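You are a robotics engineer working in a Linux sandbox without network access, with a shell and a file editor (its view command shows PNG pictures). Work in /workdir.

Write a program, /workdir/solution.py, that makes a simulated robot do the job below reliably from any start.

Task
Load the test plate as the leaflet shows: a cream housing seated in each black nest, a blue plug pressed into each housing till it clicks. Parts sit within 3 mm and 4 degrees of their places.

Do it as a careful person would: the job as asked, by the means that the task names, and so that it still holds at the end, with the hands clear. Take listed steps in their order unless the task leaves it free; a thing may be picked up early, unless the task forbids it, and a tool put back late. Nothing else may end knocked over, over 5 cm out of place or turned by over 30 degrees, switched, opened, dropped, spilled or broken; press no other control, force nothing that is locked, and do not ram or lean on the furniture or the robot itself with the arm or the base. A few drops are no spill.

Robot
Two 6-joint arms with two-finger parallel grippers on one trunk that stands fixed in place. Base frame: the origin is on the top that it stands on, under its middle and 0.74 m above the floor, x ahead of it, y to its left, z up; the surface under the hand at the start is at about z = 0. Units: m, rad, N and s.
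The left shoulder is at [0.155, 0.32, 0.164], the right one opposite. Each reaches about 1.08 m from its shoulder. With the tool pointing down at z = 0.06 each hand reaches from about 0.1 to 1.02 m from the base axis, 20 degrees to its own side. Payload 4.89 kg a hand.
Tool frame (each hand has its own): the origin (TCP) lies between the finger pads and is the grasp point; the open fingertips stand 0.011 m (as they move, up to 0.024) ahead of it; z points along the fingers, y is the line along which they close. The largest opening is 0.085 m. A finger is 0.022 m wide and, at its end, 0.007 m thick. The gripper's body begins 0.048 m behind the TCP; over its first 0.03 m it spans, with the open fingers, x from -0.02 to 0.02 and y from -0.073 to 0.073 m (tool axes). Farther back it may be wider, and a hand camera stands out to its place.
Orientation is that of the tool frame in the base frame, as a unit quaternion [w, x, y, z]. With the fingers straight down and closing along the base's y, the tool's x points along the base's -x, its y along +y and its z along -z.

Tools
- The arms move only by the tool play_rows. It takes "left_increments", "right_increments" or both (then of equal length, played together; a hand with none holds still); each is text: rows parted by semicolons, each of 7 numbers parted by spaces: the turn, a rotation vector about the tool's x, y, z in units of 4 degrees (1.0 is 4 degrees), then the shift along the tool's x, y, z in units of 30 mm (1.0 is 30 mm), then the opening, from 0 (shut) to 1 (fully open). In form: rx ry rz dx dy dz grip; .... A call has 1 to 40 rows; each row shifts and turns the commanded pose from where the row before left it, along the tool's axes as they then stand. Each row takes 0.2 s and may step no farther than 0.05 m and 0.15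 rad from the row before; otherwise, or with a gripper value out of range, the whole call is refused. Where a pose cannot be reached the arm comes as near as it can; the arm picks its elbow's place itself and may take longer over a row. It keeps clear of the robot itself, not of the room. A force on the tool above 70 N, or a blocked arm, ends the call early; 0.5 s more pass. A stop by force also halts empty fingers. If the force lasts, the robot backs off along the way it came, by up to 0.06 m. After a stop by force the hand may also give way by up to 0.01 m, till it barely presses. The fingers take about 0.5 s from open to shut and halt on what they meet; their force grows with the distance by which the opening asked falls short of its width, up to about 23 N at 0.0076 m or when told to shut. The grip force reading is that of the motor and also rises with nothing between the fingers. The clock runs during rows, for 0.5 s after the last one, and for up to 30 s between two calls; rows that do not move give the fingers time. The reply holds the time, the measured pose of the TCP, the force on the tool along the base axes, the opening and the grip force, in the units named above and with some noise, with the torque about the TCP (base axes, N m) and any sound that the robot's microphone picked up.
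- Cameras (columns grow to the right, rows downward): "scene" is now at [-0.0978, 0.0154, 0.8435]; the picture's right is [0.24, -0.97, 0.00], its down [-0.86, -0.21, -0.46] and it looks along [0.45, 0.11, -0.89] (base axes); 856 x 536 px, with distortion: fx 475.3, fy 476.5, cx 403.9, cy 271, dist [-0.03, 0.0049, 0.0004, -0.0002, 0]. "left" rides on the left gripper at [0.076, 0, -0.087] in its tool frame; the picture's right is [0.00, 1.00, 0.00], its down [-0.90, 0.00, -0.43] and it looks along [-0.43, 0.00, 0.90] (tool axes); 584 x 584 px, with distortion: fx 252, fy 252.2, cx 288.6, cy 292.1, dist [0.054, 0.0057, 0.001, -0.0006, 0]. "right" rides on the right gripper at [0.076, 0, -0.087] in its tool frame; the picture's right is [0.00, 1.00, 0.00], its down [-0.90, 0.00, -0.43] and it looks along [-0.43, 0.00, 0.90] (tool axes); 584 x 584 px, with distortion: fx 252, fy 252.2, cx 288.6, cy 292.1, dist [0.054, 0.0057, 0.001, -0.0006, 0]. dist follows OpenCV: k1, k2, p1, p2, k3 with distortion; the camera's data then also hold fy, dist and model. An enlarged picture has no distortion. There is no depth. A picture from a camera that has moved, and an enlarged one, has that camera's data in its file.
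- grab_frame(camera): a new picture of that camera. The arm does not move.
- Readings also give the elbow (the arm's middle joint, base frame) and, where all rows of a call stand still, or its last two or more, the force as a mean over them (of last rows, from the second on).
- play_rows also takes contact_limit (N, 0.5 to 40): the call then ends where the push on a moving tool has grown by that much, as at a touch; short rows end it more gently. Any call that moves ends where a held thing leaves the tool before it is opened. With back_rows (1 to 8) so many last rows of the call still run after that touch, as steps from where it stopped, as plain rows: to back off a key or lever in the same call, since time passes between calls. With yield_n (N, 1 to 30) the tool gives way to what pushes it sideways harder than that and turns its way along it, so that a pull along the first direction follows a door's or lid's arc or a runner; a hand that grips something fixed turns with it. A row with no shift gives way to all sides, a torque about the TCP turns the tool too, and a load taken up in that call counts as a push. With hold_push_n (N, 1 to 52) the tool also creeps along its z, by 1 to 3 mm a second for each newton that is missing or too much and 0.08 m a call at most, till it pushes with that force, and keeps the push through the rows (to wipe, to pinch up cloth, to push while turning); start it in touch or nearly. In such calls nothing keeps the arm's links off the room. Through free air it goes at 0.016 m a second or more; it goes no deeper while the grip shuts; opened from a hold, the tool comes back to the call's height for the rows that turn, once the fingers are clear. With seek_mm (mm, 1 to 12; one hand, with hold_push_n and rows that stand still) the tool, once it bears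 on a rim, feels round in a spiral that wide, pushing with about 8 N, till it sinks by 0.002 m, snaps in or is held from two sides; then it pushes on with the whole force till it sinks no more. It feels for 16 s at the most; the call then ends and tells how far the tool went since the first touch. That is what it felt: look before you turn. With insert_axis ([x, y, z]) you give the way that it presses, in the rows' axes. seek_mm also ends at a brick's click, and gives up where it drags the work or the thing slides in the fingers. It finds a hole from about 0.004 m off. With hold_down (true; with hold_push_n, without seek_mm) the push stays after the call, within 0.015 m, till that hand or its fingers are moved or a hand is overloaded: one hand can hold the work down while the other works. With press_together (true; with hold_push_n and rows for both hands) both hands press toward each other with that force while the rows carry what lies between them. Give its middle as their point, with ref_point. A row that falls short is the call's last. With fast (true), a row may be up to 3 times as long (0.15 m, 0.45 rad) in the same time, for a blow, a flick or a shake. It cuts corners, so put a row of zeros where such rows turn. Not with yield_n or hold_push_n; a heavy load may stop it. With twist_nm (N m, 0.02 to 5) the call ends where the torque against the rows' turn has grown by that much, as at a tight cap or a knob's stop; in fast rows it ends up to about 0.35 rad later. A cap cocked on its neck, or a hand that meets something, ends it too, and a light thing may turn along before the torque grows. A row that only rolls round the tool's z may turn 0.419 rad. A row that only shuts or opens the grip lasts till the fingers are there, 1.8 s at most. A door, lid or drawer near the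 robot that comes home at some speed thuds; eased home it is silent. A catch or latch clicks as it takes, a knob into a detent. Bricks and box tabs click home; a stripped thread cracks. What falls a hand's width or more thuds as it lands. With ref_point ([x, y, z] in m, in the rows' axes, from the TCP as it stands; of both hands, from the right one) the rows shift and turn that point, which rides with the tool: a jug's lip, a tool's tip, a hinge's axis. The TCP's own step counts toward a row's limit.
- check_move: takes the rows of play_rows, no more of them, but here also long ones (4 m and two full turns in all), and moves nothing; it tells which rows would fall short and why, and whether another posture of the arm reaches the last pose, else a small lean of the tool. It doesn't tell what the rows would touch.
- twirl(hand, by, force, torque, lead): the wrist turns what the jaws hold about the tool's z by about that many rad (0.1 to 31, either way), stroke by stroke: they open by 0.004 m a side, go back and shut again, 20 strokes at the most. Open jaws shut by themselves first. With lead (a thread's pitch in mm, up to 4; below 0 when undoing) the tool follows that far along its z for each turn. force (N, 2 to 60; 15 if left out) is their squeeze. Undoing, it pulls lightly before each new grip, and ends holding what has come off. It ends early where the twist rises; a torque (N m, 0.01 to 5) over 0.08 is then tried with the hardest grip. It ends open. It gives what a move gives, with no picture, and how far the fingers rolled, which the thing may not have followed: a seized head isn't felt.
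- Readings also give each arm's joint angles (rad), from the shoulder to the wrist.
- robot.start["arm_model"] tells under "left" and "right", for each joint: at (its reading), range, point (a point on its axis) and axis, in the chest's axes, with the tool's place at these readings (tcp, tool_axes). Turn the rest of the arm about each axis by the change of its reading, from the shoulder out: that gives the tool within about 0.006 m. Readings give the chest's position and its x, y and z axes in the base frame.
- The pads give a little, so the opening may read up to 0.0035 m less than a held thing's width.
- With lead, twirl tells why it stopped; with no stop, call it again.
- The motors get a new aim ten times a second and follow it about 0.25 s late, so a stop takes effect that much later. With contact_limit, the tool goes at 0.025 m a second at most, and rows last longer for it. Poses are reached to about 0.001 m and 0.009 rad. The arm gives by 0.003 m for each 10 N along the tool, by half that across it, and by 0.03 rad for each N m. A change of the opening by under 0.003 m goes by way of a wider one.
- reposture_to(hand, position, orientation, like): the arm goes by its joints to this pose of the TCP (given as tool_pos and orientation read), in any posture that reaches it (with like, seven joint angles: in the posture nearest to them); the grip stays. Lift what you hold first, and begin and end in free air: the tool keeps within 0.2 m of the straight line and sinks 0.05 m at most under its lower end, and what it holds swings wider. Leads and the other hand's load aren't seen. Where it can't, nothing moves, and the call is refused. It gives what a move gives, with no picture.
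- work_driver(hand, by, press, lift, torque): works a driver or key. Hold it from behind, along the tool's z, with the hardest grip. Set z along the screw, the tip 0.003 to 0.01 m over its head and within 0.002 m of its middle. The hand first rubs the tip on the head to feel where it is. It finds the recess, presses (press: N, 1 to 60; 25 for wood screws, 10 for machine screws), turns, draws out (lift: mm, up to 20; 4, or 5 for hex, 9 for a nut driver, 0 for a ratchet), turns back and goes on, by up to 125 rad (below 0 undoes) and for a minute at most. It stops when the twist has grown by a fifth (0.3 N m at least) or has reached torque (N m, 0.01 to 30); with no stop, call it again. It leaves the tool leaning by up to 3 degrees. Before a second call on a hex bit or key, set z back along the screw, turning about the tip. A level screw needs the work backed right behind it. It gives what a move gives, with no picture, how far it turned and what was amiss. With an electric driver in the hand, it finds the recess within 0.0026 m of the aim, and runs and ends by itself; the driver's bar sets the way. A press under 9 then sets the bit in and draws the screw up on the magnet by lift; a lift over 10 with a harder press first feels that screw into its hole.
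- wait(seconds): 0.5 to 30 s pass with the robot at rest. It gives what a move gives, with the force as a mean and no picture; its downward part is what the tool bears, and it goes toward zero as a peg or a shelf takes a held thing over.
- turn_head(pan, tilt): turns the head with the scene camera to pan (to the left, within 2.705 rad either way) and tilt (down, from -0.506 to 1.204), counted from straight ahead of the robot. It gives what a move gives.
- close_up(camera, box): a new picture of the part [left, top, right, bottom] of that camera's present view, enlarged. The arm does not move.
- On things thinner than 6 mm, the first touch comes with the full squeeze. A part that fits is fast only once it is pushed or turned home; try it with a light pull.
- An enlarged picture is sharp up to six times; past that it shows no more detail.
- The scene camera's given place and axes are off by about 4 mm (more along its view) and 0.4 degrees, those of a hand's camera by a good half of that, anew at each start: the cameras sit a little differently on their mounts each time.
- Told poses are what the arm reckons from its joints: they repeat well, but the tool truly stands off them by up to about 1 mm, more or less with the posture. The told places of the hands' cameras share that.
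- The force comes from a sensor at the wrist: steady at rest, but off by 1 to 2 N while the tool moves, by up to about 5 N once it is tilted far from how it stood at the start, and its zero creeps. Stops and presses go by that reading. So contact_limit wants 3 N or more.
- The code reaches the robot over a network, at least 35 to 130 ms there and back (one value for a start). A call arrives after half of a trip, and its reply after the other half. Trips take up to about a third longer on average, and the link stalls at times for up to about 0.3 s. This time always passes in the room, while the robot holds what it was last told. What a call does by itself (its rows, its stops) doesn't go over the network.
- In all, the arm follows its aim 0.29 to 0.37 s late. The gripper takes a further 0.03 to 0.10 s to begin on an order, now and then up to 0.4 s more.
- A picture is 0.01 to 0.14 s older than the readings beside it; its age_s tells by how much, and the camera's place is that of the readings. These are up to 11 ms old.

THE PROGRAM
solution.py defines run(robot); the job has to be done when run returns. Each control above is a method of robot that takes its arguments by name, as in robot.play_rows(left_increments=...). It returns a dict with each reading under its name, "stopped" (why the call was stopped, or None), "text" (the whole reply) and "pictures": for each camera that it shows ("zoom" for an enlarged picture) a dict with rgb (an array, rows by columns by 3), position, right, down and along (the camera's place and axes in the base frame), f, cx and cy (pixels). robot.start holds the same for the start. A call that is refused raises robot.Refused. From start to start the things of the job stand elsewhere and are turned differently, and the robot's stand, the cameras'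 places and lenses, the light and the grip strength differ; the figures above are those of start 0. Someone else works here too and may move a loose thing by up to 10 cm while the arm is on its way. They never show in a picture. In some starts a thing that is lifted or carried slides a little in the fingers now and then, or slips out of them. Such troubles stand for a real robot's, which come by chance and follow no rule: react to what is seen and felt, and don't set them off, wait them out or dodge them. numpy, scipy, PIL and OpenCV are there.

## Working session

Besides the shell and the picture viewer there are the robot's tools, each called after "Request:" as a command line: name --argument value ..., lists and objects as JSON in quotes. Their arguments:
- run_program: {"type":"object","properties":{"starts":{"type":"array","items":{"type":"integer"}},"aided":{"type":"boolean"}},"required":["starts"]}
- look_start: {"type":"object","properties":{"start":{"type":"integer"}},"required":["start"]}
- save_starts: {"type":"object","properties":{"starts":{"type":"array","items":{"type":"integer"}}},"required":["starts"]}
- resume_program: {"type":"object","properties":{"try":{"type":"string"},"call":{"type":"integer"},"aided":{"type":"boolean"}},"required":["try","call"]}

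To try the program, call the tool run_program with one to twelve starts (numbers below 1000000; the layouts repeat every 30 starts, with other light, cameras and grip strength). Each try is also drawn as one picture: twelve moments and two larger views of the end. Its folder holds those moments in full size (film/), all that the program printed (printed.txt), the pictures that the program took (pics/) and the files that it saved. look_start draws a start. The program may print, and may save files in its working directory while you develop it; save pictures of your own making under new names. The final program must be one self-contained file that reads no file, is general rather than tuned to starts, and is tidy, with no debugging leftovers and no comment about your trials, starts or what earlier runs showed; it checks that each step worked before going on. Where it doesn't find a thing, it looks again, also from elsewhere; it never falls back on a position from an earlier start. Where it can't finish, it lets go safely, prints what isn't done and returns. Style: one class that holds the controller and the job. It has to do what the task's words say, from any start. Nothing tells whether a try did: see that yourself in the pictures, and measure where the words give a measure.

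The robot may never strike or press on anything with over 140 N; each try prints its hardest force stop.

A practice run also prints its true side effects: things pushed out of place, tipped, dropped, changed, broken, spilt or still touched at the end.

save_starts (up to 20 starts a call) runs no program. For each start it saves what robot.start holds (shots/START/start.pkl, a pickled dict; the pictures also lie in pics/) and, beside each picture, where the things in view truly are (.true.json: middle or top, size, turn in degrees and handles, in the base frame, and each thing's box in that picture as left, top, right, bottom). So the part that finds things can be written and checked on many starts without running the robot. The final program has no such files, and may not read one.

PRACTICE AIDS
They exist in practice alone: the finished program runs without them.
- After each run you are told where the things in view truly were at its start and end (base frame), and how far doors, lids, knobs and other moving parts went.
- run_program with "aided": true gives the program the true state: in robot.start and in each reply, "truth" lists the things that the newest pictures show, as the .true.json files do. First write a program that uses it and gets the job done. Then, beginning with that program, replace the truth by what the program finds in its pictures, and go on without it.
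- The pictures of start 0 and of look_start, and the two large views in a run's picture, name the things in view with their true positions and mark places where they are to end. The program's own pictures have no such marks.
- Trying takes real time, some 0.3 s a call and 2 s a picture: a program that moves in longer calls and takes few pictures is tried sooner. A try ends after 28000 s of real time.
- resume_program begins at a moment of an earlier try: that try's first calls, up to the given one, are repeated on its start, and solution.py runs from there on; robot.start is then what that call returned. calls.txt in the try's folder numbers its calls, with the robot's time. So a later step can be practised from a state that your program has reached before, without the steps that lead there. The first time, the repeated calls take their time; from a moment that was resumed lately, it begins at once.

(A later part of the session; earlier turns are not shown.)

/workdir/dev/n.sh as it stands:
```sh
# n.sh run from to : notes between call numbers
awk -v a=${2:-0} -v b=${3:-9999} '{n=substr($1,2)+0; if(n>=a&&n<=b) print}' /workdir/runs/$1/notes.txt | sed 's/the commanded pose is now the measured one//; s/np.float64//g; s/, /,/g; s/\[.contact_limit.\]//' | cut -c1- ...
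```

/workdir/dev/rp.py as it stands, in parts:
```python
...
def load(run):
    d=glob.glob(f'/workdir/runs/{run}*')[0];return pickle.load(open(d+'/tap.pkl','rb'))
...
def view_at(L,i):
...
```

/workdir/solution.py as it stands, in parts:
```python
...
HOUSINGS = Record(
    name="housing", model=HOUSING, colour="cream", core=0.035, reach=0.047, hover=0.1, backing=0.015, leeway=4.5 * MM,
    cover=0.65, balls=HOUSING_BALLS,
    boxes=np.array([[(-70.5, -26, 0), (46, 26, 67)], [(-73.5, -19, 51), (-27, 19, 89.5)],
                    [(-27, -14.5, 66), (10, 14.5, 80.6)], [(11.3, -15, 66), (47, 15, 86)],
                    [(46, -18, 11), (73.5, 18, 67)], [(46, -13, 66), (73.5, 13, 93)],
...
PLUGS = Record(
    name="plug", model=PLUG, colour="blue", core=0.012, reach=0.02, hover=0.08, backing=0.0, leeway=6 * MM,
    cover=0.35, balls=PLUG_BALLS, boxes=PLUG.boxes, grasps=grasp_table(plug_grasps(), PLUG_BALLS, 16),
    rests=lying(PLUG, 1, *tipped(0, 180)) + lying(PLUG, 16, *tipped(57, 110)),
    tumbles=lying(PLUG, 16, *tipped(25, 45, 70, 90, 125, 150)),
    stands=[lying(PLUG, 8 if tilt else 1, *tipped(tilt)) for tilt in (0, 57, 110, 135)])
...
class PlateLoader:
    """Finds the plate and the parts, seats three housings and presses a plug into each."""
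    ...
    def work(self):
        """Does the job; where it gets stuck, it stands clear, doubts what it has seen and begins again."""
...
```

Request:
run_program --starts '[103,104,105,106,107,108,109,110,111,112,113,114]' --aided true

```text
start 103: the program ran to its end; ended at 460 s after 191 calls; force stops 0; side effects: none; picture: runs/034_start103/film.png
truly, at the start (base frame, m): valve housing middle [0.128, 0.275, 0.051], turned 18.0 degrees; valve housing middle [0.389, 0.366, 0.06], turned -103.0 degrees; valve housing middle [0.482, 0.341, 0.06], turned -102.0 degrees; test plug middle [0.163, -0.122, 0.013], turned -19.0 degrees; test plug middle [0.489, -0.088, 0.013], turned -98.0 degrees; test plug middle [0.148, -0.195, 0.013], turned -109.0 degrees; pocket tray middle [0.383, 0.36, 0.011], turned -103.0 degrees; retaining cap middle [0.388, -0.323, 0.012], turned 90.0 degrees; diaphragm middle [0.388, -0.39, 0.012], turned 90.0 degrees; leaflet middle [0.623, 0.113, 0.133], turned -90.0 degrees; leaflet middle [0.612, -0.635, 0.133], turned -90.0 degrees; plunger middle [0.388, -0.47, 0.018], turned 90.0 degrees; retaining cap middle [0.318, -0.323, 0.012], turned 90.0 degrees
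truly, at the end (base frame, m): valve housing middle [0.335, 0.175, 0.083], turned -179.0 degrees; valve housing middle [0.333, 0.064, 0.083], turned 180.0 degrees; valve housing middle [0.334, -0.045, 0.083], turned 180.0 degrees; test plug middle [0.338, 0.064, 0.116], turned 26.0 degrees; test plug middle [0.339, -0.045, 0.116], turned -121.0 degrees; test plug middle [0.34, 0.175, 0.116], turned 36.0 degrees
setback: the housing has slipped out
setback: the plug has slipped out

start 104: the program ran to its end; ended at 667 s after 270 calls; force stops 0; side effects: none; picture: runs/034_start104/film.png
truly, at the start (base frame, m): valve housing middle [0.092, 0.661, 0.06], turned -97.0 degrees; valve housing middle [0.188, 0.65, 0.06], turned -97.0 degrees; valve housing middle [0.408, 0.432, 0.052], turned 91.0 degrees; test plug middle [0.417, 0.32, 0.013], turned -74.0 degrees; test plug middle [0.079, 0.198, 0.013], turned -147.0 degrees; test plug middle [0.447, 0.053, 0.013], turned -21.0 degrees; retaining cap middle [0.338, -0.023, 0.012], turned 90.0 degrees; retaining cap middle [0.268, -0.023, 0.012], turned 90.0 degrees; plug tray middle [0.278, 0.115, 0.006], turned -90.0 degrees; diaphragm middle [0.338, -0.09, 0.012], turned 90.0 degrees; diaphragm tray middle [0.268, -0.055, 0.005], turned -90.0 degrees; diaphragm middle [0.268, -0.09, 0.012], turned 90.0 degrees; retaining cap middle [0.198, -0.023, 0.012], turned 90.0 degrees; pocket tray middle [0.188, 0.648, 0.011], turned -97.0 degrees; plunger middle [0.338, -0.17, 0.018], turned 90.0 degrees; diaphragm middle [0.198, -0.09, 0.012], turned 90.0 degrees
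truly, at the end (base frame, m): valve housing middle [0.283, 0.251, 0.083], turned 174.0 degrees; valve housing middle [0.284, 0.475, 0.083], turned -180.0 degrees; valve housing middle [0.285, 0.366, 0.083], turned 180.0 degrees; test plug middle [0.29, 0.365, 0.116], turned -75.0 degrees; test plug middle [0.289, 0.475, 0.116], turned -80.0 degrees; test plug middle [0.288, 0.25, 0.116], turned -177.0 degrees
setback: the housing has slipped out
setback: the plug has slipped out

start 105: the program ran to its end; ended at 359 s after 130 calls; force stops 0; side effects: none; picture: runs/034_start105/film.png
truly, at the start (base frame, m): valve housing middle [0.16, 0.643, 0.06], turned -86.0 degrees; valve housing middle [0.534, 0.706, 0.052], turned 32.0 degrees; valve housing middle [0.412, 0.369, 0.052], turned -83.0 degrees; test plug middle [0.071, 0.201, 0.013], turned -25.0 degrees; test plug middle [0.431, 0.165, 0.013], turned 106.0 degrees; test plug middle [0.091, 0.134, 0.013], turned 60.0 degrees; retaining cap middle [0.338, -0.023, 0.012], turned 90.0 degrees; leaflet middle [0.576, 0.395, 0.133], turned -91.0 degrees; plug tray middle [0.278, 0.115, 0.006], turned -90.0 degrees; diaphragm middle [0.338, -0.09, 0.012], turned 90.0 degrees; retaining cap middle [0.268, -0.023, 0.012], turned 90.0 degrees; diaphragm tray middle [0.268, -0.055, 0.005], turned -90.0 degrees; diaphragm middle [0.268, -0.09, 0.012], turned 90.0 degrees; plunger middle [0.338, -0.17, 0.018], turned 90.0 degrees; retaining cap middle [0.198, -0.023, 0.012], turned 90.0 degrees; pocket tray middle [0.257, 0.648, 0.011], turned -86.0 degrees
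truly, at the end (base frame, m): valve housing middle [0.285, 0.476, 0.083], turned -180.0 degrees; valve housing middle [0.284, 0.366, 0.083], turned 180.0 degrees; valve housing middle [0.42, 0.181, 0.027], turned -113.0 degrees; test plug middle [0.071, 0.201, 0.013], turned -25.0 degrees; test plug middle [0.482, 0.019, 0.013], turned -50.0 degrees; test plug middle [0.091, 0.134, 0.013], turned 60.0 degrees
setback: no free way for the right arm
setback: the plug can't be taken as planned
setback: the housing has slipped out
not done: no housing in nest 3
not done: no plug in nest 1
not done: no plug in nest 2
not done: no plug in nest 3

start 106: the program ran to its end; ended at 731 s after 290 calls; force stops 0; side effects: none; picture: runs/034_start106/film.png
truly, at the start (base frame, m): valve housing middle [0.193, 0.29, 0.052], turned -168.0 degrees; valve housing middle [0.348, 0.467, 0.06], turned -86.0 degrees; valve housing middle [0.445, 0.474, 0.06], turned -86.0 degrees; test plug middle [0.371, -0.108, 0.017], turned -174.0 degrees; test plug middle [0.123, 0.041, 0.013], turned 37.0 degrees; test plug middle [0.471, 0.213, 0.013], turned 130.0 degrees; leaflet middle [0.63, 0.194, 0.133], turned -90.0 degrees; diaphragm middle [0.388, -0.29, 0.012], turned 90.0 degrees; retaining cap middle [0.388, -0.223, 0.012], turned 90.0 degrees; plunger middle [0.388, -0.37, 0.018], turned 90.0 degrees; diaphragm middle [0.318, -0.29, 0.012], turned 90.0 degrees; leaflet middle [0.612, -0.535, 0.133], turned -90.0 degrees; retaining cap middle [0.318, -0.223, 0.012], turned 90.0 degrees; plunger middle [0.318, -0.37, 0.018], turned 90.0 degrees; diaphragm tray middle [0.318, -0.255, 0.005], turned -90.0 degrees; plunger holder middle [0.318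, -0.37, 0.007], turned -90.0 degrees
truly, at the end (base frame, m): valve housing middle [0.334, 0.272, 0.083], turned 177.0 degrees; valve housing middle [0.335, 0.164, 0.083], turned 180.0 degrees; valve housing middle [0.335, 0.054, 0.083], turned -180.0 degrees; test plug middle [0.34, 0.054, 0.116], turned -173.0 degrees; test plug middle [0.34, 0.164, 0.116], turned 8.0 degrees; test plug middle [0.34, 0.272, 0.116], turned 123.0 degrees
setback: the housing has slipped out
setback: the plug has slipped out
setback: the plug can't be made out in the hand
setback: the plug can't be made out in the hand
setback: the plug can't be made out in the hand
setback: the plug can't be made out in the hand

start 107: the program ran to its end; ended at 917 s after 338 calls; force stops 0; side effects: none; picture: runs/034_start107/film.png
truly, at the start (base frame, m): valve housing middle [0.168, 0.633, 0.057], turned 179.0 degrees; valve housing middle [0.348, 0.714, 0.06], turned -85.0 degrees; valve housing middle [0.444, 0.722, 0.06], turned -85.0 degrees; test plug middle [0.454, 0.393, 0.013], turned -10.0 degrees; test plug middle [0.099, 0.246, 0.013], turned -69.0 degrees; test plug middle [0.212, 0.419, 0.013], turned 19.0 degrees; retaining cap middle [0.388, 0.027, 0.012], turned 90.0 degrees; retaining cap middle [0.318, 0.027, 0.012], turned 90.0 degrees; diaphragm middle [0.388, -0.04, 0.012], turned 90.0 degrees; diaphragm middle [0.318, -0.04, 0.012], turned 90.0 degrees; diaphragm tray middle [0.318, -0.005, 0.005], turned -90.0 degrees; plunger middle [0.388, -0.12, 0.018], turned 90.0 degrees; retaining cap middle [0.248, 0.027, 0.012], turned 90.0 degrees; plunger middle [0.318, -0.12, 0.018], turned 90.0 degrees; diaphragm middle [0.248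, -0.04, 0.012], turned 90.0 degrees; plug tray middle [0.328, 0.165, 0.006], turned -90.0 degrees
truly, at the end (base frame, m): valve housing middle [0.335, 0.525, 0.083], turned 180.0 degrees; valve housing middle [0.335, 0.304, 0.083], turned 180.0 degrees; valve housing middle [0.335, 0.415, 0.083], turned 180.0 degrees; test plug middle [0.34, 0.525, 0.116], turned -13.0 degrees; test plug middle [0.34, 0.415, 0.116], turned -70.0 degrees; test plug middle [0.34, 0.304, 0.116], turned 41.0 degrees
setback: the housing has slipped out
setback: the plug has slipped out
setback: the hand doesn't get down to the plug
setback: the plug can't be taken as planned
setback: the hand doesn't get down to the plug
setback: the plug can't be taken as planned
setback: the hand doesn't get down to the plug
setback: the plug can't be taken as planned

start 108: the program ran to its end; ended at 546 s after 196 calls; force stops 0; side effects: none; picture: runs/034_start108/film.png
truly, at the start (base frame, m): valve housing middle [0.153, 0.168, 0.052], turned -113.0 degrees; valve housing middle [0.356, 0.414, 0.06], turned -91.0 degrees; valve housing middle [0.453, 0.412, 0.06], turned -91.0 degrees; test plug middle [0.108, 0.002, 0.013], turned -40.0 degrees; test plug middle [0.195, -0.051, 0.013], turned 9.0 degrees; test plug middle [0.147, -0.127, 0.013], turned -7.0 degrees; pocket tray middle [0.356, 0.413, 0.011], turned -91.0 degrees; leaflet middle [0.607, 0.042, 0.133], turned -83.0 degrees; plug tray middle [0.328, -0.135, 0.006], turned -90.0 degrees
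truly, at the end (base frame, m): valve housing middle [0.336, 0.115, 0.083], turned -180.0 degrees; valve housing middle [0.321, 0.324, 0.047], turned 179.0 degrees; valve housing middle [0.334, 0.226, 0.083], turned -180.0 degrees; test plug middle [0.108, 0.002, 0.013], turned -40.0 degrees; test plug middle [0.195, -0.051, 0.013], turned 9.0 degrees; test plug middle [0.147, -0.127, 0.013], turned -7.0 degrees
setback: the housing has slipped out
not done: no housing in nest 3
not done: no plug in nest 1
not done: no plug in nest 2
not done: no plug in nest 3

start 109: the program ran to its end; ended at 796 s after 288 calls; force stops 0; side effects: none; picture: runs/034_start109/film.png
truly, at the start (base frame, m): valve housing middle [0.208, 0.702, 0.06], turned -91.0 degrees; valve housing middle [0.305, 0.7, 0.06], turned -91.0 degrees; valve housing middle [0.402, 0.698, 0.06], turned -91.0 degrees; test plug middle [0.33, 0.226, 0.015], turned -120.0 degrees; test plug middle [0.208, 0.27, 0.013], turned 77.0 degrees; test plug middle [0.492, 0.23, 0.013], turned -101.0 degrees; leaflet middle [0.593, 0.525, 0.133], turned -93.0 degrees; retaining cap middle [0.388, 0.027, 0.012], turned 90.0 degrees; diaphragm middle [0.388, -0.04, 0.012], turned 90.0 degrees; plunger middle [0.388, -0.12, 0.018], turned 90.0 degrees; pocket tray middle [0.305, 0.698, 0.011], turned -91.0 degrees; retaining cap middle [0.318, 0.027, 0.012], turned 90.0 degrees; leaflet middle [0.612, -0.285, 0.133], turned -90.0 degrees; diaphragm middle [0.318, -0.04, 0.012], turned 90.0 degrees; diaphragm tray middle [0.318, -0.005, 0.005], turned -90.0 degrees; plunger middle [0.318, -0.12, 0.018], turned 90.0 degrees
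truly, at the end (base frame, m): valve housing middle [0.334, 0.417, 0.083], turned -180.0 degrees; valve housing middle [0.336, 0.306, 0.083], turned -180.0 degrees; valve housing middle [0.335, 0.525, 0.083], turned 179.0 degrees; test plug middle [0.339, 0.417, 0.116], turned 56.0 degrees; test plug middle [0.341, 0.306, 0.116], turned 100.0 degrees; test plug middle [0.476, 0.521, 0.013], turned -112.0 degrees
setback: the housing has slipped out
setback: the plug has slipped out
setback: the plug has slipped out
not done: no plug in nest 1

start 110: the program ran to its end; ended at 592 s after 214 calls; force stops 0; side effects: none; picture: runs/034_start110/film.png
truly, at the start (base frame, m): valve housing middle [0.158, 0.228, 0.051], turned -11.0 degrees; valve housing middle [0.48, 0.173, 0.052], turned 82.0 degrees; valve housing middle [0.404, 0.379, 0.06], turned -90.0 degrees; test plug middle [0.245, -0.157, 0.013], turned -49.0 degrees; test plug middle [0.463, -0.118, 0.015], turned -54.0 degrees; test plug middle [0.385, -0.175, 0.017], turned -157.0 degrees; leaflet middle [0.632, 0.1, 0.133], turned -90.0 degrees; plug tray middle [0.393, -0.17, 0.006], turned -90.0 degrees; pocket tray middle [0.307, 0.378, 0.011], turned -90.0 degrees
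truly, at the end (base frame, m): valve housing middle [0.333, 0.065, 0.083], turned -179.0 degrees; valve housing middle [0.336, 0.176, 0.083], turned 180.0 degrees; valve housing middle [0.335, -0.046, 0.083], turned 180.0 degrees; test plug middle [0.34, -0.046, 0.116], turned -50.0 degrees; test plug middle [0.341, 0.176, 0.116], turned 36.0 degrees; test plug middle [0.338, 0.065, 0.116], turned -58.0 degrees
setback: no free way for the left arm
setback: no free way for the left arm
setback: the housing has slipped out
setback: no free way for the left arm
setback: no free way for the left arm
setback: no free way for the left arm
setback: no free way for the left arm
setback: no free way for the left arm
setback: no free way for the left arm
setback: no free way for the left arm
setback: no free way for the left arm
setback: no free way for the left arm
setback: no free way for the left arm
setback: no free way for the left arm
setback: no free way for the left arm
setback: no free way for the left arm
setback: no free way for the left arm
setback: no free way for the left arm
setback: no free way for the left arm
setback: no free way for the left arm
setback: no free way for the left arm
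setback: no free way for the left arm
setback: no free way for the left arm
setback: no free way for the left arm
setback: no free way for the left arm
setback: no free way for the left arm
setback: no free way for the left arm
setback: the plug isn't held as it should be
setback: the plug has slipped out

start 111: the program ran to its end; ended at 745 s after 294 calls; force stops 0; side effects: none; picture: runs/034_start111/film.png
truly, at the start (base frame, m): valve housing middle [0.477, 0.207, 0.052], turned 76.0 degrees; valve housing middle [0.332, 0.401, 0.06], turned -88.0 degrees; valve housing middle [0.429, 0.404, 0.06], turned -88.0 degrees; test plug middle [0.102, 0.015, 0.013], turned 156.0 degrees; test plug middle [0.231, -0.188, 0.017], turned 101.0 degrees; test plug middle [0.481, -0.015, 0.013], turned -42.0 degrees; leaflet middle [0.633, 0.143, 0.133], turned -90.0 degrees
truly, at the end (base frame, m): valve housing middle [0.335, 0.226, 0.083], turned -180.0 degrees; valve housing middle [0.335, 0.116, 0.083], turned -179.0 degrees; valve housing middle [0.335, 0.004, 0.083], turned -180.0 degrees; test plug middle [0.34, 0.004, 0.116], turned 131.0 degrees; test plug middle [0.34, 0.226, 0.116], turned 167.0 degrees; test plug middle [0.34, 0.116, 0.116], turned 33.0 degrees
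setback: the housing has slipped out
setback: the housing can't be taken as planned
setback: the plug has slipped out
setback: the plug isn't held as it should be
setback: the housing has left its place

start 112: the program ran to its end; ended at 294 s after 121 calls; force stops 0; side effects: none; picture: runs/034_start112/film.png
truly, at the start (base frame, m): valve housing middle [0.108, 0.637, 0.06], turned -81.0 degrees; valve housing middle [0.203, 0.652, 0.06], turned -81.0 degrees; valve housing middle [0.299, 0.667, 0.06], turned -81.0 degrees; test plug middle [0.405, 0.392, 0.013], turned -114.0 degrees; test plug middle [0.121, 0.139, 0.013], turned -38.0 degrees; test plug middle [0.116, 0.261, 0.013], turned 8.0 degrees; retaining cap middle [0.338, -0.023, 0.012], turned 90.0 degrees; diaphragm middle [0.338, -0.09, 0.012], turned 90.0 degrees; plunger middle [0.338, -0.17, 0.018], turned 90.0 degrees; pocket tray middle [0.204, 0.65, 0.011], turned -81.0 degrees; retaining cap middle [0.268, -0.023, 0.012], turned 90.0 degrees; leaflet middle [0.56, 0.382, 0.133], turned -94.0 degrees; leaflet middle [0.562, -0.335, 0.133], turned -90.0 degrees; plug tray middle [0.278, 0.115, 0.006], turned -90.0 degrees; diaphragm tray middle [0.268, -0.055, 0.005], turned -90.0 degrees; diaphragm middle [0.268, -0.09, 0.012], turned 90.0 degrees
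truly, at the end (base frame, m): valve housing middle [0.44, 0.579, 0.052], turned -90.0 degrees; valve housing middle [0.2, 0.545, 0.063], turned -85.0 degrees; valve housing middle [0.299, 0.667, 0.06], turned -81.0 degrees; test plug middle [0.405, 0.392, 0.013], turned -114.0 degrees; test plug middle [0.121, 0.139, 0.013], turned -38.0 degrees; test plug middle [0.116, 0.261, 0.013], turned 8.0 degrees
setback: the housing has slipped out
not done: no housing in nest 1
not done: no housing in nest 2
not done: no housing in nest 3
not done: no plug in nest 1
not done: no plug in nest 2
not done: no plug in nest 3

start 113: the program ran to its end; ended at 614 s after 230 calls; force stops 0; side effects: none; picture: runs/034_start113/film.png
truly, at the start (base frame, m): valve housing middle [0.13, 0.186, 0.052], turned 93.0 degrees; valve housing middle [0.29, 0.425, 0.06], turned -94.0 degrees; valve housing middle [0.387, 0.418, 0.06], turned -94.0 degrees; test plug middle [0.074, -0.05, 0.013], turned 37.0 degrees; test plug middle [0.482, -0.174, 0.013], turned 154.0 degrees; test plug middle [0.446, 0.042, 0.013], turned -53.0 degrees; leaflet middle [0.612, -0.585, 0.133], turned -90.0 degrees; retaining cap middle [0.388, -0.273, 0.012], turned 90.0 degrees; diaphragm middle [0.388, -0.34, 0.012], turned 90.0 degrees; plunger middle [0.388, -0.42, 0.018], turned 90.0 degrees; leaflet middle [0.623, 0.086, 0.133], turned -93.0 degrees; retaining cap middle [0.318, -0.273, 0.012], turned 90.0 degrees; diaphragm middle [0.318, -0.34, 0.012], turned 90.0 degrees; diaphragm tray middle [0.318, -0.305, 0.005], turned -90.0 degrees; pocket tray middle [0.29, 0.423, 0.011], turned -94.0 degrees; plunger middle [0.318, -0.42, 0.018], turned 90.0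 degrees
truly, at the end (base frame, m): valve housing middle [0.335, 0.224, 0.083], turned 180.0 degrees; valve housing middle [0.335, 0.114, 0.083], turned -180.0 degrees; valve housing middle [0.335, 0.004, 0.083], turned 180.0 degrees; test plug middle [0.34, 0.114, 0.116], turned 82.0 degrees; test plug middle [0.34, 0.004, 0.116], turned 176.0 degrees; test plug middle [0.34, 0.224, 0.116], turned -74.0 degrees
setback: the housing has slipped out
setback: the plug has slipped out
setback: the plug has slipped out

start 114: the program ran to its end; ended at 537 s after 215 calls; force stops 0; side effects: none; picture: runs/034_start114/film.png
truly, at the start (base frame, m): valve housing middle [0.083, 0.148, 0.052], turned -85.0 degrees; valve housing middle [0.34, 0.36, 0.06], turned -95.0 degrees; valve housing middle [0.436, 0.351, 0.06], turned -95.0 degrees; test plug middle [0.482, -0.15, 0.013], turned 131.0 degrees; test plug middle [0.127, -0.002, 0.013], turned -46.0 degrees; test plug middle [0.171, -0.063, 0.013], turned 8.0 degrees; leaflet middle [0.629, 0.104, 0.133], turned -89.0 degrees; pocket tray middle [0.34, 0.358, 0.011], turned -95.0 degrees; plug tray middle [0.328, -0.185, 0.006], turned -90.0 degrees
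truly, at the end (base frame, m): valve housing middle [0.334, -0.046, 0.083], turned 180.0 degrees; valve housing middle [0.332, 0.178, 0.083], turned -178.0 degrees; valve housing middle [0.335, 0.067, 0.083], turned 180.0 degrees; test plug middle [0.34, 0.067, 0.116], turned 154.0 degrees; test plug middle [0.337, 0.178, 0.116], turned -90.0 degrees; test plug middle [0.339, -0.046, 0.116], turned 48.0 degrees
setback: the housing has slipped out
setback: the plug has slipped out
```

```bash
cd /workdir; for r in 105 108 112; do echo "=== $r"; awk '/INJECTED/{f=1} f' runs/034_start$r/notes.txt | sed 's/np.float64//g; s/, /,/g' | cut -c1-200 | head -32; done
```

```text
=== 105
[77 t252] INJECTED DROP [388.7,214.4,241.4]
[78 t254] PLAY the housing has slipped out [340.2,215.6,249.1] [0.4,0.4,1.0]
[78 t254] RECOVER RuntimeError: the housing has slipped out
[86 t264] identify [0.48]
[86 t264] found housing[420.3,182.6,29.0] y-112.8 t88.6 | err[0.3,1.6,2.0] y-113.0 t89
[89 t272] plate [304.8,366.5] -0.05 [0.73]
[89 t272] place housing[283.8,367.4,83.2] y180.0 t0.0 | err[-0.2,1.4,0.2] y180.0 t0 [0.49] 0.97
[89 t272] NO MOVE
[92 t281] again plug[431.3,165.4,12.8] y0.3 t2.4 | err[-50.7,146.4,-0.2] y-50.0 t0
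[96 t285] again plug[92.5,135.2,14.0] y-0.1 t0.0 | err[1.5,1.2,1.0] y60.0 t0 ([0.59],[]) ([0.89],[])
[99 t289] again housing[420.4,181.0,27.1] y-112.6 t86.4 | err[0.4,-0.0,0.1] y-113.0 t89 ([0.48],[])
[99 t289] NO MOVE
[100 t298] NO MOVE
[103 t306] again plug[431.3,165.4,12.8] y0.3 t2.4 | err[-50.7,146.4,-0.2] y-50.0 t0
[107 t311] again plug[72.6,200.3,14.0] y176.2 t0.0 | err[1.6,-0.7,1.0] y-25.0 t0 ([0.65],[]) ([0.85],[])
[111 t314] again plug[92.8,132.8,14.0] y-0.1 t0.0 | err[1.8,-1.2,1.0] y60.0 t0 ([0.65],[]) ([0.81],[])
[114 t319] again housing[420.0,178.9,34.2] y-112.6 t90.4 | err[-0.0,-2.1,7.2] y-113.0 t89 ([0.45],[])
[114 t319] NO MOVE
[115 t329] NO MOVE
[118 t338] again plug[431.3,165.4,12.8] y0.3 t2.4 | err[-50.7,146.4,-0.2] y-50.0 t0
[122 t342] again plug[71.4,200.5,14.0] y176.2 t0.0 | err[0.4,-0.5,1.0] y-25.0 t0 ([0.64],[]) ([0.89],[])
[126 t346] again plug[91.8,132.4,14.0] y-0.1 t0.0 | err[0.8,-1.6,1.0] y60.0 t0 ([0.67],[]) ([0.79],[])
[129 t350] again housing[420.4,180.2,29.4] y-112.7 t89.2 | err[0.4,-0.8,2.4] y-113.0 t89 ([0.51],[])
[129 t350] NO MOVE
=== 108
[48 t149] INJECTED DROP [343.1,237.6,228.2]
[49 t150] PLAY the housing has slipped out [338.0,220.3,219.0] [0.1,0.3,0.5]
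[49 t150] RECOVER RuntimeError: the housing has slipped out
[58 t161] identify [0.4]
[58 t161] found housing[320.9,323.3,45.3] y179.3 t77.0 | err[-0.1,-0.7,-1.7] y179.0 t79
[61 t173] plate [353.6,114.7] -0.16 [0.7]
[61 t173] place housing[334.9,226.1,83.2] y-179.6 t0.0 | err[2.9,0.1,0.2] y-179.0 t0 [0.45] 0.98
[61 t173] MOVE left housing [154.6,166.9] > 1 [334.1,114.8] cost 0.50 lean 2 g0 8.1s
[65 t189] again housing[152.4,168.8,52.4] y-113.2 t1.0 | err[-0.6,0.8,0.4] y-113.0 t0 ([0.56],[])
[68 t198]   grip 0.0491
[72 t204] held housing[319.2,116.3,136.2] y-179.9 t0.5 | err[0.2,0.3,-1.8] y-180.0 t1 0.82 moved [-0.3,-0.7,2.4] [-0.1 -0.1  0.3]
[72 t204] plate [355.4,115.0] -0.15 [0.73]
[75 t214]   stop left [0.5,0.5,3.1] [-0.3,0.3,1.0] [] ['contact_limit']
[79 t219] plate [355.8,114.7] -0.14 [0.63]
[79 t219] place housing[336.3,114.8,83.2] y179.9 t0.0 | err[0.3,-0.2,0.2] y-180.0 t0 [0.39] 0.96
[79 t219] NO MOVE
[84 t233] again plug[107.5,0.6,14.0] y0.3 t0.0 | err[-0.5,-1.4,1.0] y-40.0 t0 ([0.63],[]) ([0.9],[])
[88 t237] again plug[147.4,-127.8,14.0] y0.4 t0.0 | err[0.4,-0.8,1.0] y-7.0 t0 ([0.56],[]) ([0.84],[])
[92 t241] again plug[194.9,-51.8,14.0] y-0.3 t0.0 | err[-0.1,-0.8,1.0] y9.0 t0 ([0.59],[]) ([0.86],[])
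[95 t246] again housing[321.0,323.9,49.1] y179.0 t77.5 | err[-0.0,-0.1,2.1] y179.0 t79 ([0.43],[])
[95 t246] MOVE left housing [334.9,226.1] > None [580.0,440.0] cost 0.27 lean 0 g4 16.5s
[99 t270] again housing[330.9,225.6,81.3] y-179.4 t0.4 | err[-1.1,-0.4,-1.7] y-179.0 t0 ([0.41],[])
[102 t280]   grip 0.0489
[106 t289] held housing[568.5,431.0,107.2] y-134.9 t0.5 | err[0.5,-1.0,-1.8] y-135.0 t0 0.76 moved [0.1,-0.9,0.9] [0.3 0.4 0.2]
[108 t298]   stop left [0.6,-0.3,4.7] [0.0,0.4,-0.2] [] ['contact_limit']
[112 t303] again housing[580.0,439.7,51.8] y-135.0 t0.3 | err[0.0,-1.3,-0.2] y-135.0 t0 ([0.57],[])
[112 t303] MOVE left housing [579.8,439.5] > 0 [336.5,224.8] cost 0.20 lean 0 g4 9.5s
[115 t316] again housing[579.8,439.5,51.8] y-135.0 t0.2 | err[-0.2,-1.5,-0.2] y-135.0 t0 ([0.56],[])
[118 t325]   grip 0.0491
[122 t335] held housing[323.7,223.2,137.3] y-179.8 t0.6 | err[-0.3,-0.8,-1.7] y-179.0 t0 0.74 moved [-0.6,-0.3,1.8] [0.  0.2 0.2]
[122 t335] plate [353.9,115.0] -0.21 [0.76]
[125 t344]   stop left [-0.6,-0.3,2.9] [0.1,0.0,0.0] [] ['contact_limit']
=== 112
[48 t150] INJECTED DROP [225.5,560.8,159.4]
[49 t152] PLAY the housing has slipped out [225.4,537.5,167.9] [-0.3,0.6,-0.6]
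[49 t152] RECOVER RuntimeError: the housing has slipped out
[58 t163] identify [0.46]
[58 t163] found housing[200.2,545.8,64.6] y-85.0 t2.5 | err[0.2,0.8,1.6] y-85.0 t2
[61 t170] again housing[200.1,546.0,64.6] y-84.9 t1.8 | err[0.1,1.0,1.6] y-85.0 t2 ([0.44],[])
[61 t170] NO MOVE
[64 t179] again housing[297.7,666.2,61.2] y-81.5 t1.5 | err[-1.3,-0.8,1.2] y-81.0 t0 ([0.5],[])
[68 t184] again plug[405.5,392.1,14.0] y-0.4 t0.0 | err[0.5,0.1,1.0] y-114.0 t0 ([0.61],[]) ([0.88],[])
[72 t189] again plug[115.7,260.1,14.0] y0.1 t0.0 | err[-0.3,-0.9,1.0] y8.0 t0 ([0.6],[]) ([0.9],[])
[76 t193] again plug[119.5,137.5,14.0] y-0.0 t0.0 | err[-1.5,-1.5,1.0] y-38.0 t0 ([0.61],[]) ([0.86],[])
[76 t193] NO MOVE
[80 t209] again housing[200.2,545.8,64.7] y-84.8 t1.8 | err[0.2,0.8,1.7] y-85.0 t2 ([0.43],[])
[80 t209] NO MOVE
[83 t220] again housing[439.4,579.5,54.9] y-89.9 t0.8 | err[-0.6,0.5,2.9] y-90.0 t0 ([0.5],[])
[86 t225] again housing[298.1,666.7,61.6] y-81.1 t0.8 | err[-0.9,-0.3,1.6] y-81.0 t0 ([0.5],[])
[90 t230] again plug[405.3,391.9,14.0] y-0.4 t0.0 | err[0.3,-0.1,1.0] y-114.0 t0 ([0.53],[]) ([0.84],[])
[94 t234] again plug[116.0,260.0,14.0] y0.1 t0.0 | err[0.0,-1.0,1.0] y8.0 t0 ([0.62],[]) ([0.89],[])
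[98 t238] again plug[119.6,137.5,14.0] y-0.0 t0.0 | err[-1.4,-1.5,1.0] y-38.0 t0 ([0.55],[]) ([0.88],[])
[98 t238] NO MOVE
[102 t254] again housing[200.8,545.6,65.4] y-85.3 t3.0 | err[0.8,0.6,2.4] y-85.0 t2 ([0.53],[])
[102 t254] NO MOVE
[105 t265] again housing[439.3,579.6,54.8] y-89.3 t1.1 | err[-0.7,0.6,2.8] y-90.0 t0 ([0.45],[])
[108 t270] again housing[298.6,666.8,61.3] y-81.2 t0.2 | err[-0.4,-0.2,1.3] y-81.0 t0 ([0.52],[])
[112 t275] again plug[404.7,392.5,14.0] y-0.4 t0.0 | err[-0.3,0.5,1.0] y-114.0 t0 ([0.6],[]) ([0.87],[])
[116 t280] again plug[116.2,260.6,14.0] y0.1 t0.0 | err[0.2,-0.4,1.0] y8.0 t0 ([0.56],[]) ([0.92],[])
[120 t283] again plug[120.9,137.9,14.0] y-0.0 t0.0 | err[-0.1,-1.1,1.0] y-38.0 t0 ([0.63],[]) ([0.8],[])
[120 t283] NO MOVE
```

```bash
cd /workdir; echo "=== 109"; tail -40 runs/034_start109/notes.txt | sed 's/np.float64//g; s/, /,/g' | cut -c1-200;  echo "=== 110"; sh dev/n.sh 034_start110 15 110 170 | head -60
```

```text
=== 109
[202 t577] plate [354.7,415.6] -0.02 [0.79]
[205 t585]   stop left [0.2,0.2,2.5] [0.1,-0.3,-0.1] [] ['contact_limit']
[209 t590] plate [354.4,415.4] 0.04 [0.63]
[209 t590] place housing[333.9,525.1,83.2] y179.5 t0.0 | err[-1.1,0.1,0.2] y179.0 t0 [0.53] 0.99
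[209 t590] MOVE left plug [476.2,222.9] > 1 [338.7,416.5] cost 1.63 lean 27 g440 9.7s
[214 t607] again plug[464.3,219.3,16.2] y-157.4 t56.3 | err[-1.7,0.3,1.2] y73.0 t59 ([0.4],[0.39,0.39,0.35]) ([0.61],[0.67,0.42,0.4])
[218 t612] again plug[463.9,218.8,16.1] y-157.2 t59.2 | err[-2.1,-0.2,1.1] y73.0 t59 ([0.4],[0.4,0.4,0.33]) ([0.68],[0.67,0.48,0.4])
[221 t621]   grip 0.0175
[225 t629] plate [354.1,415.5] -0.1 [0.9]
[225 t629] place housing[333.4,416.6,83.2] y179.9 t0.0 | err[-0.6,0.6,0.2] y-180.0 t0 [0.4] 0.96
[226 t629] held plug[337.3,415.5,170.6] y-179.8 t2.6 | err[-0.7,0.5,4.6] y56.0 t1 0.9 moved [1.4,-0.1,1.0] [0.  2.8 0. ]
[229 t636]   stop left [1.1,0.1,12.3] [0.7,0.5,1.6] ['heard: snap'] ['contact_limit']
[233 t642] plate [354.2,415.9] -0.04 [0.84]
[233 t642] place plug[337.9,417.4,116.5] y179.9 t0.0 | err[-1.1,0.4,0.5] y56.0 t0 [0.58] 0.87
[233 t642] MOVE left plug [490.3,230.0] > 0 [338.8,525.1] cost 0.32 lean 1 g707 2.4s
[237 t649] again plug[491.8,231.5,14.0] y0.1 t0.0 | err[-0.2,0.5,1.0] y-102.0 t0 ([0.55],[]) ([0.75],[])
[240 t656]   grip 0.0175
[242 t664] PLAY the plug has slipped out [373.8,533.0,203.5] [-0.3,-0.5,-0.4]
[242 t664]   stop left [35.0,7.9,7.6] [-0.3,-0.5,-0.4] ['heard: thud'] []
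[242 t664] RECOVER RuntimeError: the plug has slipped out
[251 t676] identify [0.49]
[251 t676] found plug[475.0,521.2,12.6] y2.1 t112.5 | err[-1.0,0.2,-0.4] y-112.0 t111
[251 t676] MOVE right plug [179.8,139.6] > 2 [339.2,305.7] cost 0.36 lean 0 g383 7.4s
[257 t697] again plug[179.6,139.8,14.0] y-0.2 t0.0 | err[-0.4,-0.2,1.0] y78.0 t0 ([0.58],[]) ([0.88],[])
[260 t705]   grip 0.0175
[264 t712] plate [355.2,416.1] 0.11 [0.78]
[264 t712] place housing[336.1,305.8,83.2] y-180.0 t0.0 | err[1.1,0.8,0.2] y-180.0 t0 [0.62] 0.94
[265 t712] held plug[339.3,306.9,170.0] y-179.9 t0.7 | err[0.3,-0.1,0.0] y100.0 t0 0.96 moved [0.5,-0.1,1.9] [0.  0.7 0. ]
[268 t720]   ran left [0.2,0.7,7.8] [-1.9,-2.6,14.9] ['heard: snap'] ['contact_limit']
[272 t726] plate [354.6,416.0] 0.12 [0.8]
[272 t726] place plug[340.6,307.4,116.5] y-179.9 t0.0 | err[-0.4,1.4,0.5] y100.0 t0 [0.49] 0.89
[272 t726] NO MOVE
[277 t741] again plug[475.1,521.8,13.9] y2.0 t113.5 | err[-0.9,0.8,0.9] y-112.0 t111 ([0.51],[]) ([0.68],[0.68,0.47,0.41])
[277 t741] NO MOVE
[278 t752] NO MOVE
[282 t763] again plug[475.0,522.0,13.9] y2.0 t113.5 | err[-1.0,1.0,0.9] y-112.0 t111 ([0.46],[]) ([0.67],[0.67,0.46,0.42])
[282 t763] NO MOVE
[283 t774] NO MOVE
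[287 t785] again plug[475.3,521.9,13.7] y2.1 t112.6 | err[-0.7,0.9,0.7] y-112.0 t111 ([0.42],[]) ([0.66],[0.65,0.44,0.41])
[287 t785] NO MOVE
=== 110
[18 t42] plate [353.1,63.0,-0.0] 0.0 True leaflet [533.3,99.1,0.1]
[18 t42] mounts {'left': ([-2.2,-0.5,-3.0],0.86),'right': ([-1.0,1.2,4.0],0.8)}
[18 t42] identify [0.31,0.41,0.45,0.35,0.37,0.3]
[18 t42] found housing[159.2,226.2,54.0] y-8.7 t8.0 | err[1.2,-1.8,3.0] y-11.0 t11
[18 t42] found housing[479.3,173.7,51.7] y81.4 t0.8 | err[-0.7,0.7,-0.3] y82.0 t0
[18 t42] found housing[402.9,379.0,55.6] y-89.3 t1.3 | err[-1.1,-0.0,-4.4] y-90.0 t0
[18 t42] found plug[242.9,-159.0,13.7] y0.3 t2.9 | err[-2.1,-2.0,0.7] y-49.0 t0
[18 t42] found plug[461.9,-117.3,12.9] y0.2 t8.9 | err[-1.1,0.7,-2.1] y-54.0 t13
[18 t42] found plug[383.4,-177.5,16.3] y-0.1 t4.5 | err[-1.6,-2.5,-0.7] y-157.0 t0
[21 t61] plate [353.4,63.2,-0.0] 0.0 True leaflet [533.3,97.9,0.2]
[21 t61] mounts {'left': ([-2.2,-0.5,-3.0],0.86),'right': ([-1.0,1.2,4.0],0.8)}
[21 t61] MOVE right housing [166.0,223.7] > 0 [333.9,173.2] cost 0.60 lean 8 g4 11.8s
[22 t79] RECOVER RuntimeError: no free way for the left arm
[22 t79] MOVE right housing [166.0,223.7] > 0 [333.9,173.2] cost 0.77 lean 8 g0 11.8s
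[22 t79] RECOVER RuntimeError: no free way for the left arm
[22 t79] MOVE right housing [480.0,173.7] > 0 [333.9,173.2] cost 1.59 lean 1 g155 14.5s
[26 t116] again housing[478.9,171.7,52.7] y82.0 t0.9 | err[-1.1,-1.3,0.7] y82.0 t0 ([0.6],[])
[29 t125]   grip 0.032
[33 t135] held housing[318.0,174.3,136.9] y178.5 t1.3 | err[-0.0,0.3,-0.1] y179.0 t1 0.74 moved [-1.1,0.2,1.5] [ 0.3 -0.8  1.1]
[33 t135] plate [354.8,65.9] -0.07 [0.75]
[36 t144]   stop left [-0.1,0.6,3.9] [0.2,-1.1,0.3] [] 
[40 t148] plate [354.7,66.0] -0.05 [0.75]
[40 t148] place housing[334.6,177.0,83.2] y180.0 t0.0 | err[-0.4,-0.0,0.2] y-180.0 t0 [0.57] 0.98
[40 t148] MOVE right housing [403.4,380.0] > 1 [335.2,66.0] cost 0.29 lean 1 g4 7.4s
[44 t162] again housing[402.6,378.1,59.5] y-90.6 t0.9 | err[-1.4,-0.9,-0.5] y-90.0 t0 ([0.52],[])
[47 t171]   grip 0.0488
[49 t177] INJECTED DROP [392.9,326.4,133.6]
[50 t178] PLAY the housing has slipped out [387.7,289.4,160.7] [-0.1,-0.4,-0.5]
[50 t178] RECOVER RuntimeError: the housing has slipped out
[67 t244] identify [0.46]
[67 t244] found housing[404.7,341.7,69.1] y-116.4 t8.6 | err[-2.3,-1.3,-1.9] y-116.0 t8
[70 t252] plate [353.5,63.5] 0.09 [0.72]
[70 t252] place housing[333.3,175.3,83.2] y-180.0 t0.0 | err[-1.7,-1.7,0.2] y-180.0 t0 [0.51] 0.98
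[70 t252] MOVE right housing [166.0,223.7] > 1 [334.0,63.5] cost 1.21 lean 7 g9 7.2s
[71 t264] RECOVER RuntimeError: no free way for the left arm
[71 t264] MOVE right housing [166.0,223.7] > 1 [334.0,63.5] cost 1.35 lean 7 g13 7.5s
[71 t264] RECOVER RuntimeError: no free way for the left arm
[71 t264] MOVE left housing [166.0,223.7] > 1 [334.0,63.5] cost 1.58 lean 7 g13 7.4s
[72 t283] RECOVER RuntimeError: no free way for the left arm
[73 t287] MOVE right housing [166.0,223.7] > 1 [334.0,63.5] cost 1.69 lean 8 g2 7.4s
[73 t287] RECOVER RuntimeError: no free way for the left arm
[73 t287] MOVE right housing [166.0,223.7] > 1 [334.0,63.5] cost 1.74 lean 23 g119 7.6s
[78 t316] again housing[157.9,228.2,51.5] y-10.6 t12.2 | err[-0.1,0.2,0.5] y-11.0 t11 ([0.57],[])
[81 t325]   grip 0.0493
[85 t336] held housing[317.8,63.4,137.7] y179.7 t0.9 | err[-1.2,0.4,-0.3] y180.0 t1 0.77 moved [-0.7,0.4,1.7] [-0.7 -0.6  0.3]
[85 t336] plate [353.7,63.8] -0.1 [0.83]
[88 t346]   stop left [-1.1,0.0,3.4] [0.0,0.3,1.0] [] 
[92 t350] plate [353.7,64.0] 0.05 [0.73]
[92 t350] place housing[332.3,63.4,83.2] y-180.0 t0.0 | err[-1.7,-0.6,0.2] y-180.0 t0 [0.51] 0.96
[92 t350] MOVE left housing [399.5,335.9] > 2 [334.3,-46.1] cost 0.34 lean 9 g4 2.3s
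[97 t364] again housing[406.2,342.6,70.3] y-116.6 t8.5 | err[-0.8,-0.4,-0.7] y-116.0 t8 ([0.59],[])
[100 t373]   grip 0.0493
[104 t382] held housing[318.2,-45.5,134.9] y179.8 t0.2 | err[-0.8,-0.5,-2.1] y-180.0 t0 0.79 moved [0.0,-0.5,1.5] [-0.1  0.1  0.3]
[104 t382] plate [355.3,63.9] -0.21 [0.83]
[107 t392]   stop left [-0.2,-0.4,2.9] [0.5,-0.3,0.5] [] 
```

```bash
cd /workdir/dev; cat sheet.py; cat > w4.py <<'E'
exec(open('rp.py').read())
ims=[]
for run,near in (('034_start105',99),('034_start108',95),('034_start109',277),('034_start112',61)):
    L=load(run)
    i=max(k for k in range(near+1) if L[k][0]=='grab_frame')
    ims.append(view_at(L,i).rgb)
    j=max(k for k in range(len(L)) if L[k][0]=='grab_frame')
im=np.vstack([np.hstack(ims[:2]),np.hstack(ims[2:])])
cv2.imwrite('a.png',im[...,::-1])
E
python w4.py; ls /workdir/runs/034_start105/film | head -20
```

```text
import sys,pickle,cv2,numpy as np
def sheet(ims,out,cols=3,h=520):
    ims=[cv2.resize(i,(int(i.shape[1]*h/i.shape[0]),h),interpolation=cv2.INTER_AREA) for i in ims]
    w=max(i.shape[1] for i in ims);ims=[np.pad(i,((0,0),(0,w-i.shape[1]),(0,0))) for i in ims]
    while len(ims)%cols: ims.append(ims[0]*0)
    cv2.imwrite(out,np.vstack([np.hstack(ims[i:i+cols]) for i in range(0,len(ims),cols)])[:,:,::-1])
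if __name__=='__main__':
    L=pickle.load(open(sys.argv[1]+'/log.pkl','rb'))
    ims=[]
    for i,l in enumerate(L):
        if l['tag'] in sys.argv[2].split(','):
            im=l['pic']['rgb'].copy();cv2.putText(im,str(i),(5,30),0,1,(255,0,0),2);ims.append(im)
    sheet(ims,'/workdir/dev/a.png',int(sys.argv[3]) if len(sys.argv)>3 else 3,int(sys.argv[4]) if len(sys.argv)>4 else 520)
00_0s.png
01_13s.png
02_35s.png
03_59s.png
04_130s.png
05_148s.png
06_175s.png
07_196s.png
08_236s.png
09_271s.png
10_329s.png
11_359s.png
```

View /workdir/dev/a.png

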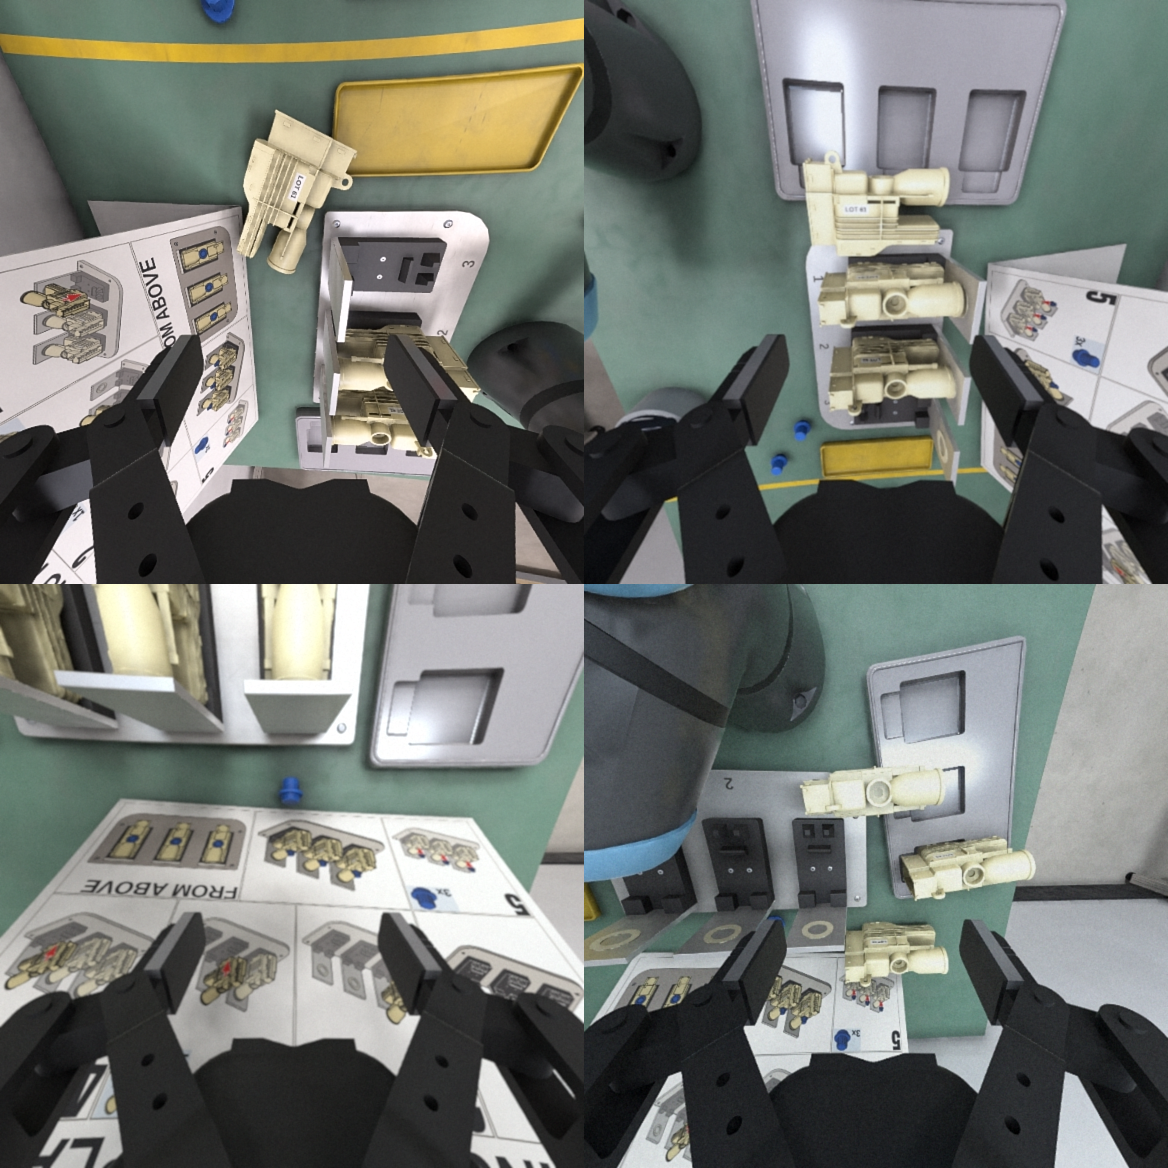

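```bash
cd /workdir/dev; cat > rs.py <<'E'
# rs.py RUN CALL : replays a tap up to the first choose_move at or after CALL and pickles the state
import sys,pickle,glob
run_,call=sys.argv[1],int(sys.argv[2])
src=sys.argv[3] if len(sys.argv)>3 else '/workdir/solution.py'
exec(open(src).read())
L=pickle.load(open(glob.glob(f'/workdir/runs/{run_}*')[0]+'/tap.pkl','rb'))
def decode(r):
    r=dict(r)
    if r.get('pictures'): r['pictures']={c:{**p,'rgb':cv2.imdecode(p['rgb'],1)} for c,p in r['pictures'].items()}
    return r
class Done(BaseException): pass
class Fake:
    class Refused(Exception): pass
    def __init__(s): s.start=decode(L[0][2]);s.log=[0];s.truth=[]
    def __getattr__(s,name):
        def call(**a):
            n,aa,r=L[len(s.log)]
            if n!=name: print('DIVERGED',len(s.log),n,name);raise Done
            s.log.append(0)
            if r.get('truth'): s.truth=r['truth']
            return decode(r)
        return call
class R(Dev):
    def choose_move(s):
        if len(s.robot.log)-1>=call:
            d={k:v for k,v in vars(s).items() if k in vars(PlateLoader(s.robot)) and k!='robot'}
            d['reading']={k:v for k,v in d['reading'].items() if k!='pictures'}
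            d['parts']=[Record(**{**vars(p),'kind':p.kind.name}) for p in d['parts']]
            pickle.dump(d,open(f'/workdir/dev/st_{run_}_{call}.pkl','wb'));raise Done
        return super().choose_move()
try: R(Fake()).work()
except Done: print('done',run_)
E
cat >> rp.py <<'E'

def job_of(name):
    d=pickle.load(open(f'/workdir/dev/st_{name}.pkl','rb'))
    j=PlateLoader(Record(start=d['reading']));vars(j).update(d)
    for p in j.parts: p.kind=HOUSINGS if p.kind=='housing' else PLUGS
    return j
E
cp ../solution.py old/sol_034.py
(python rs.py 034_start105 99; python rs.py 034_start108 95; python rs.py 034_start110 21 ) > a.log 2>&1 &
(python rs.py 034_start112 76; python rs.py 034_start109 277 ) > b.log 2>&1; wait; cat a.log b.log
```

```text
setback: no free way for the right arm
setback: the plug can't be taken as planned
setback: the housing has slipped out
done 034_start105
setback: the housing has slipped out
done 034_start108
done 034_start110
setback: the housing has slipped out
done 034_start112
setback: the housing has slipped out
setback: the plug has slipped out
setback: the plug has slipped out
done 034_start109
```

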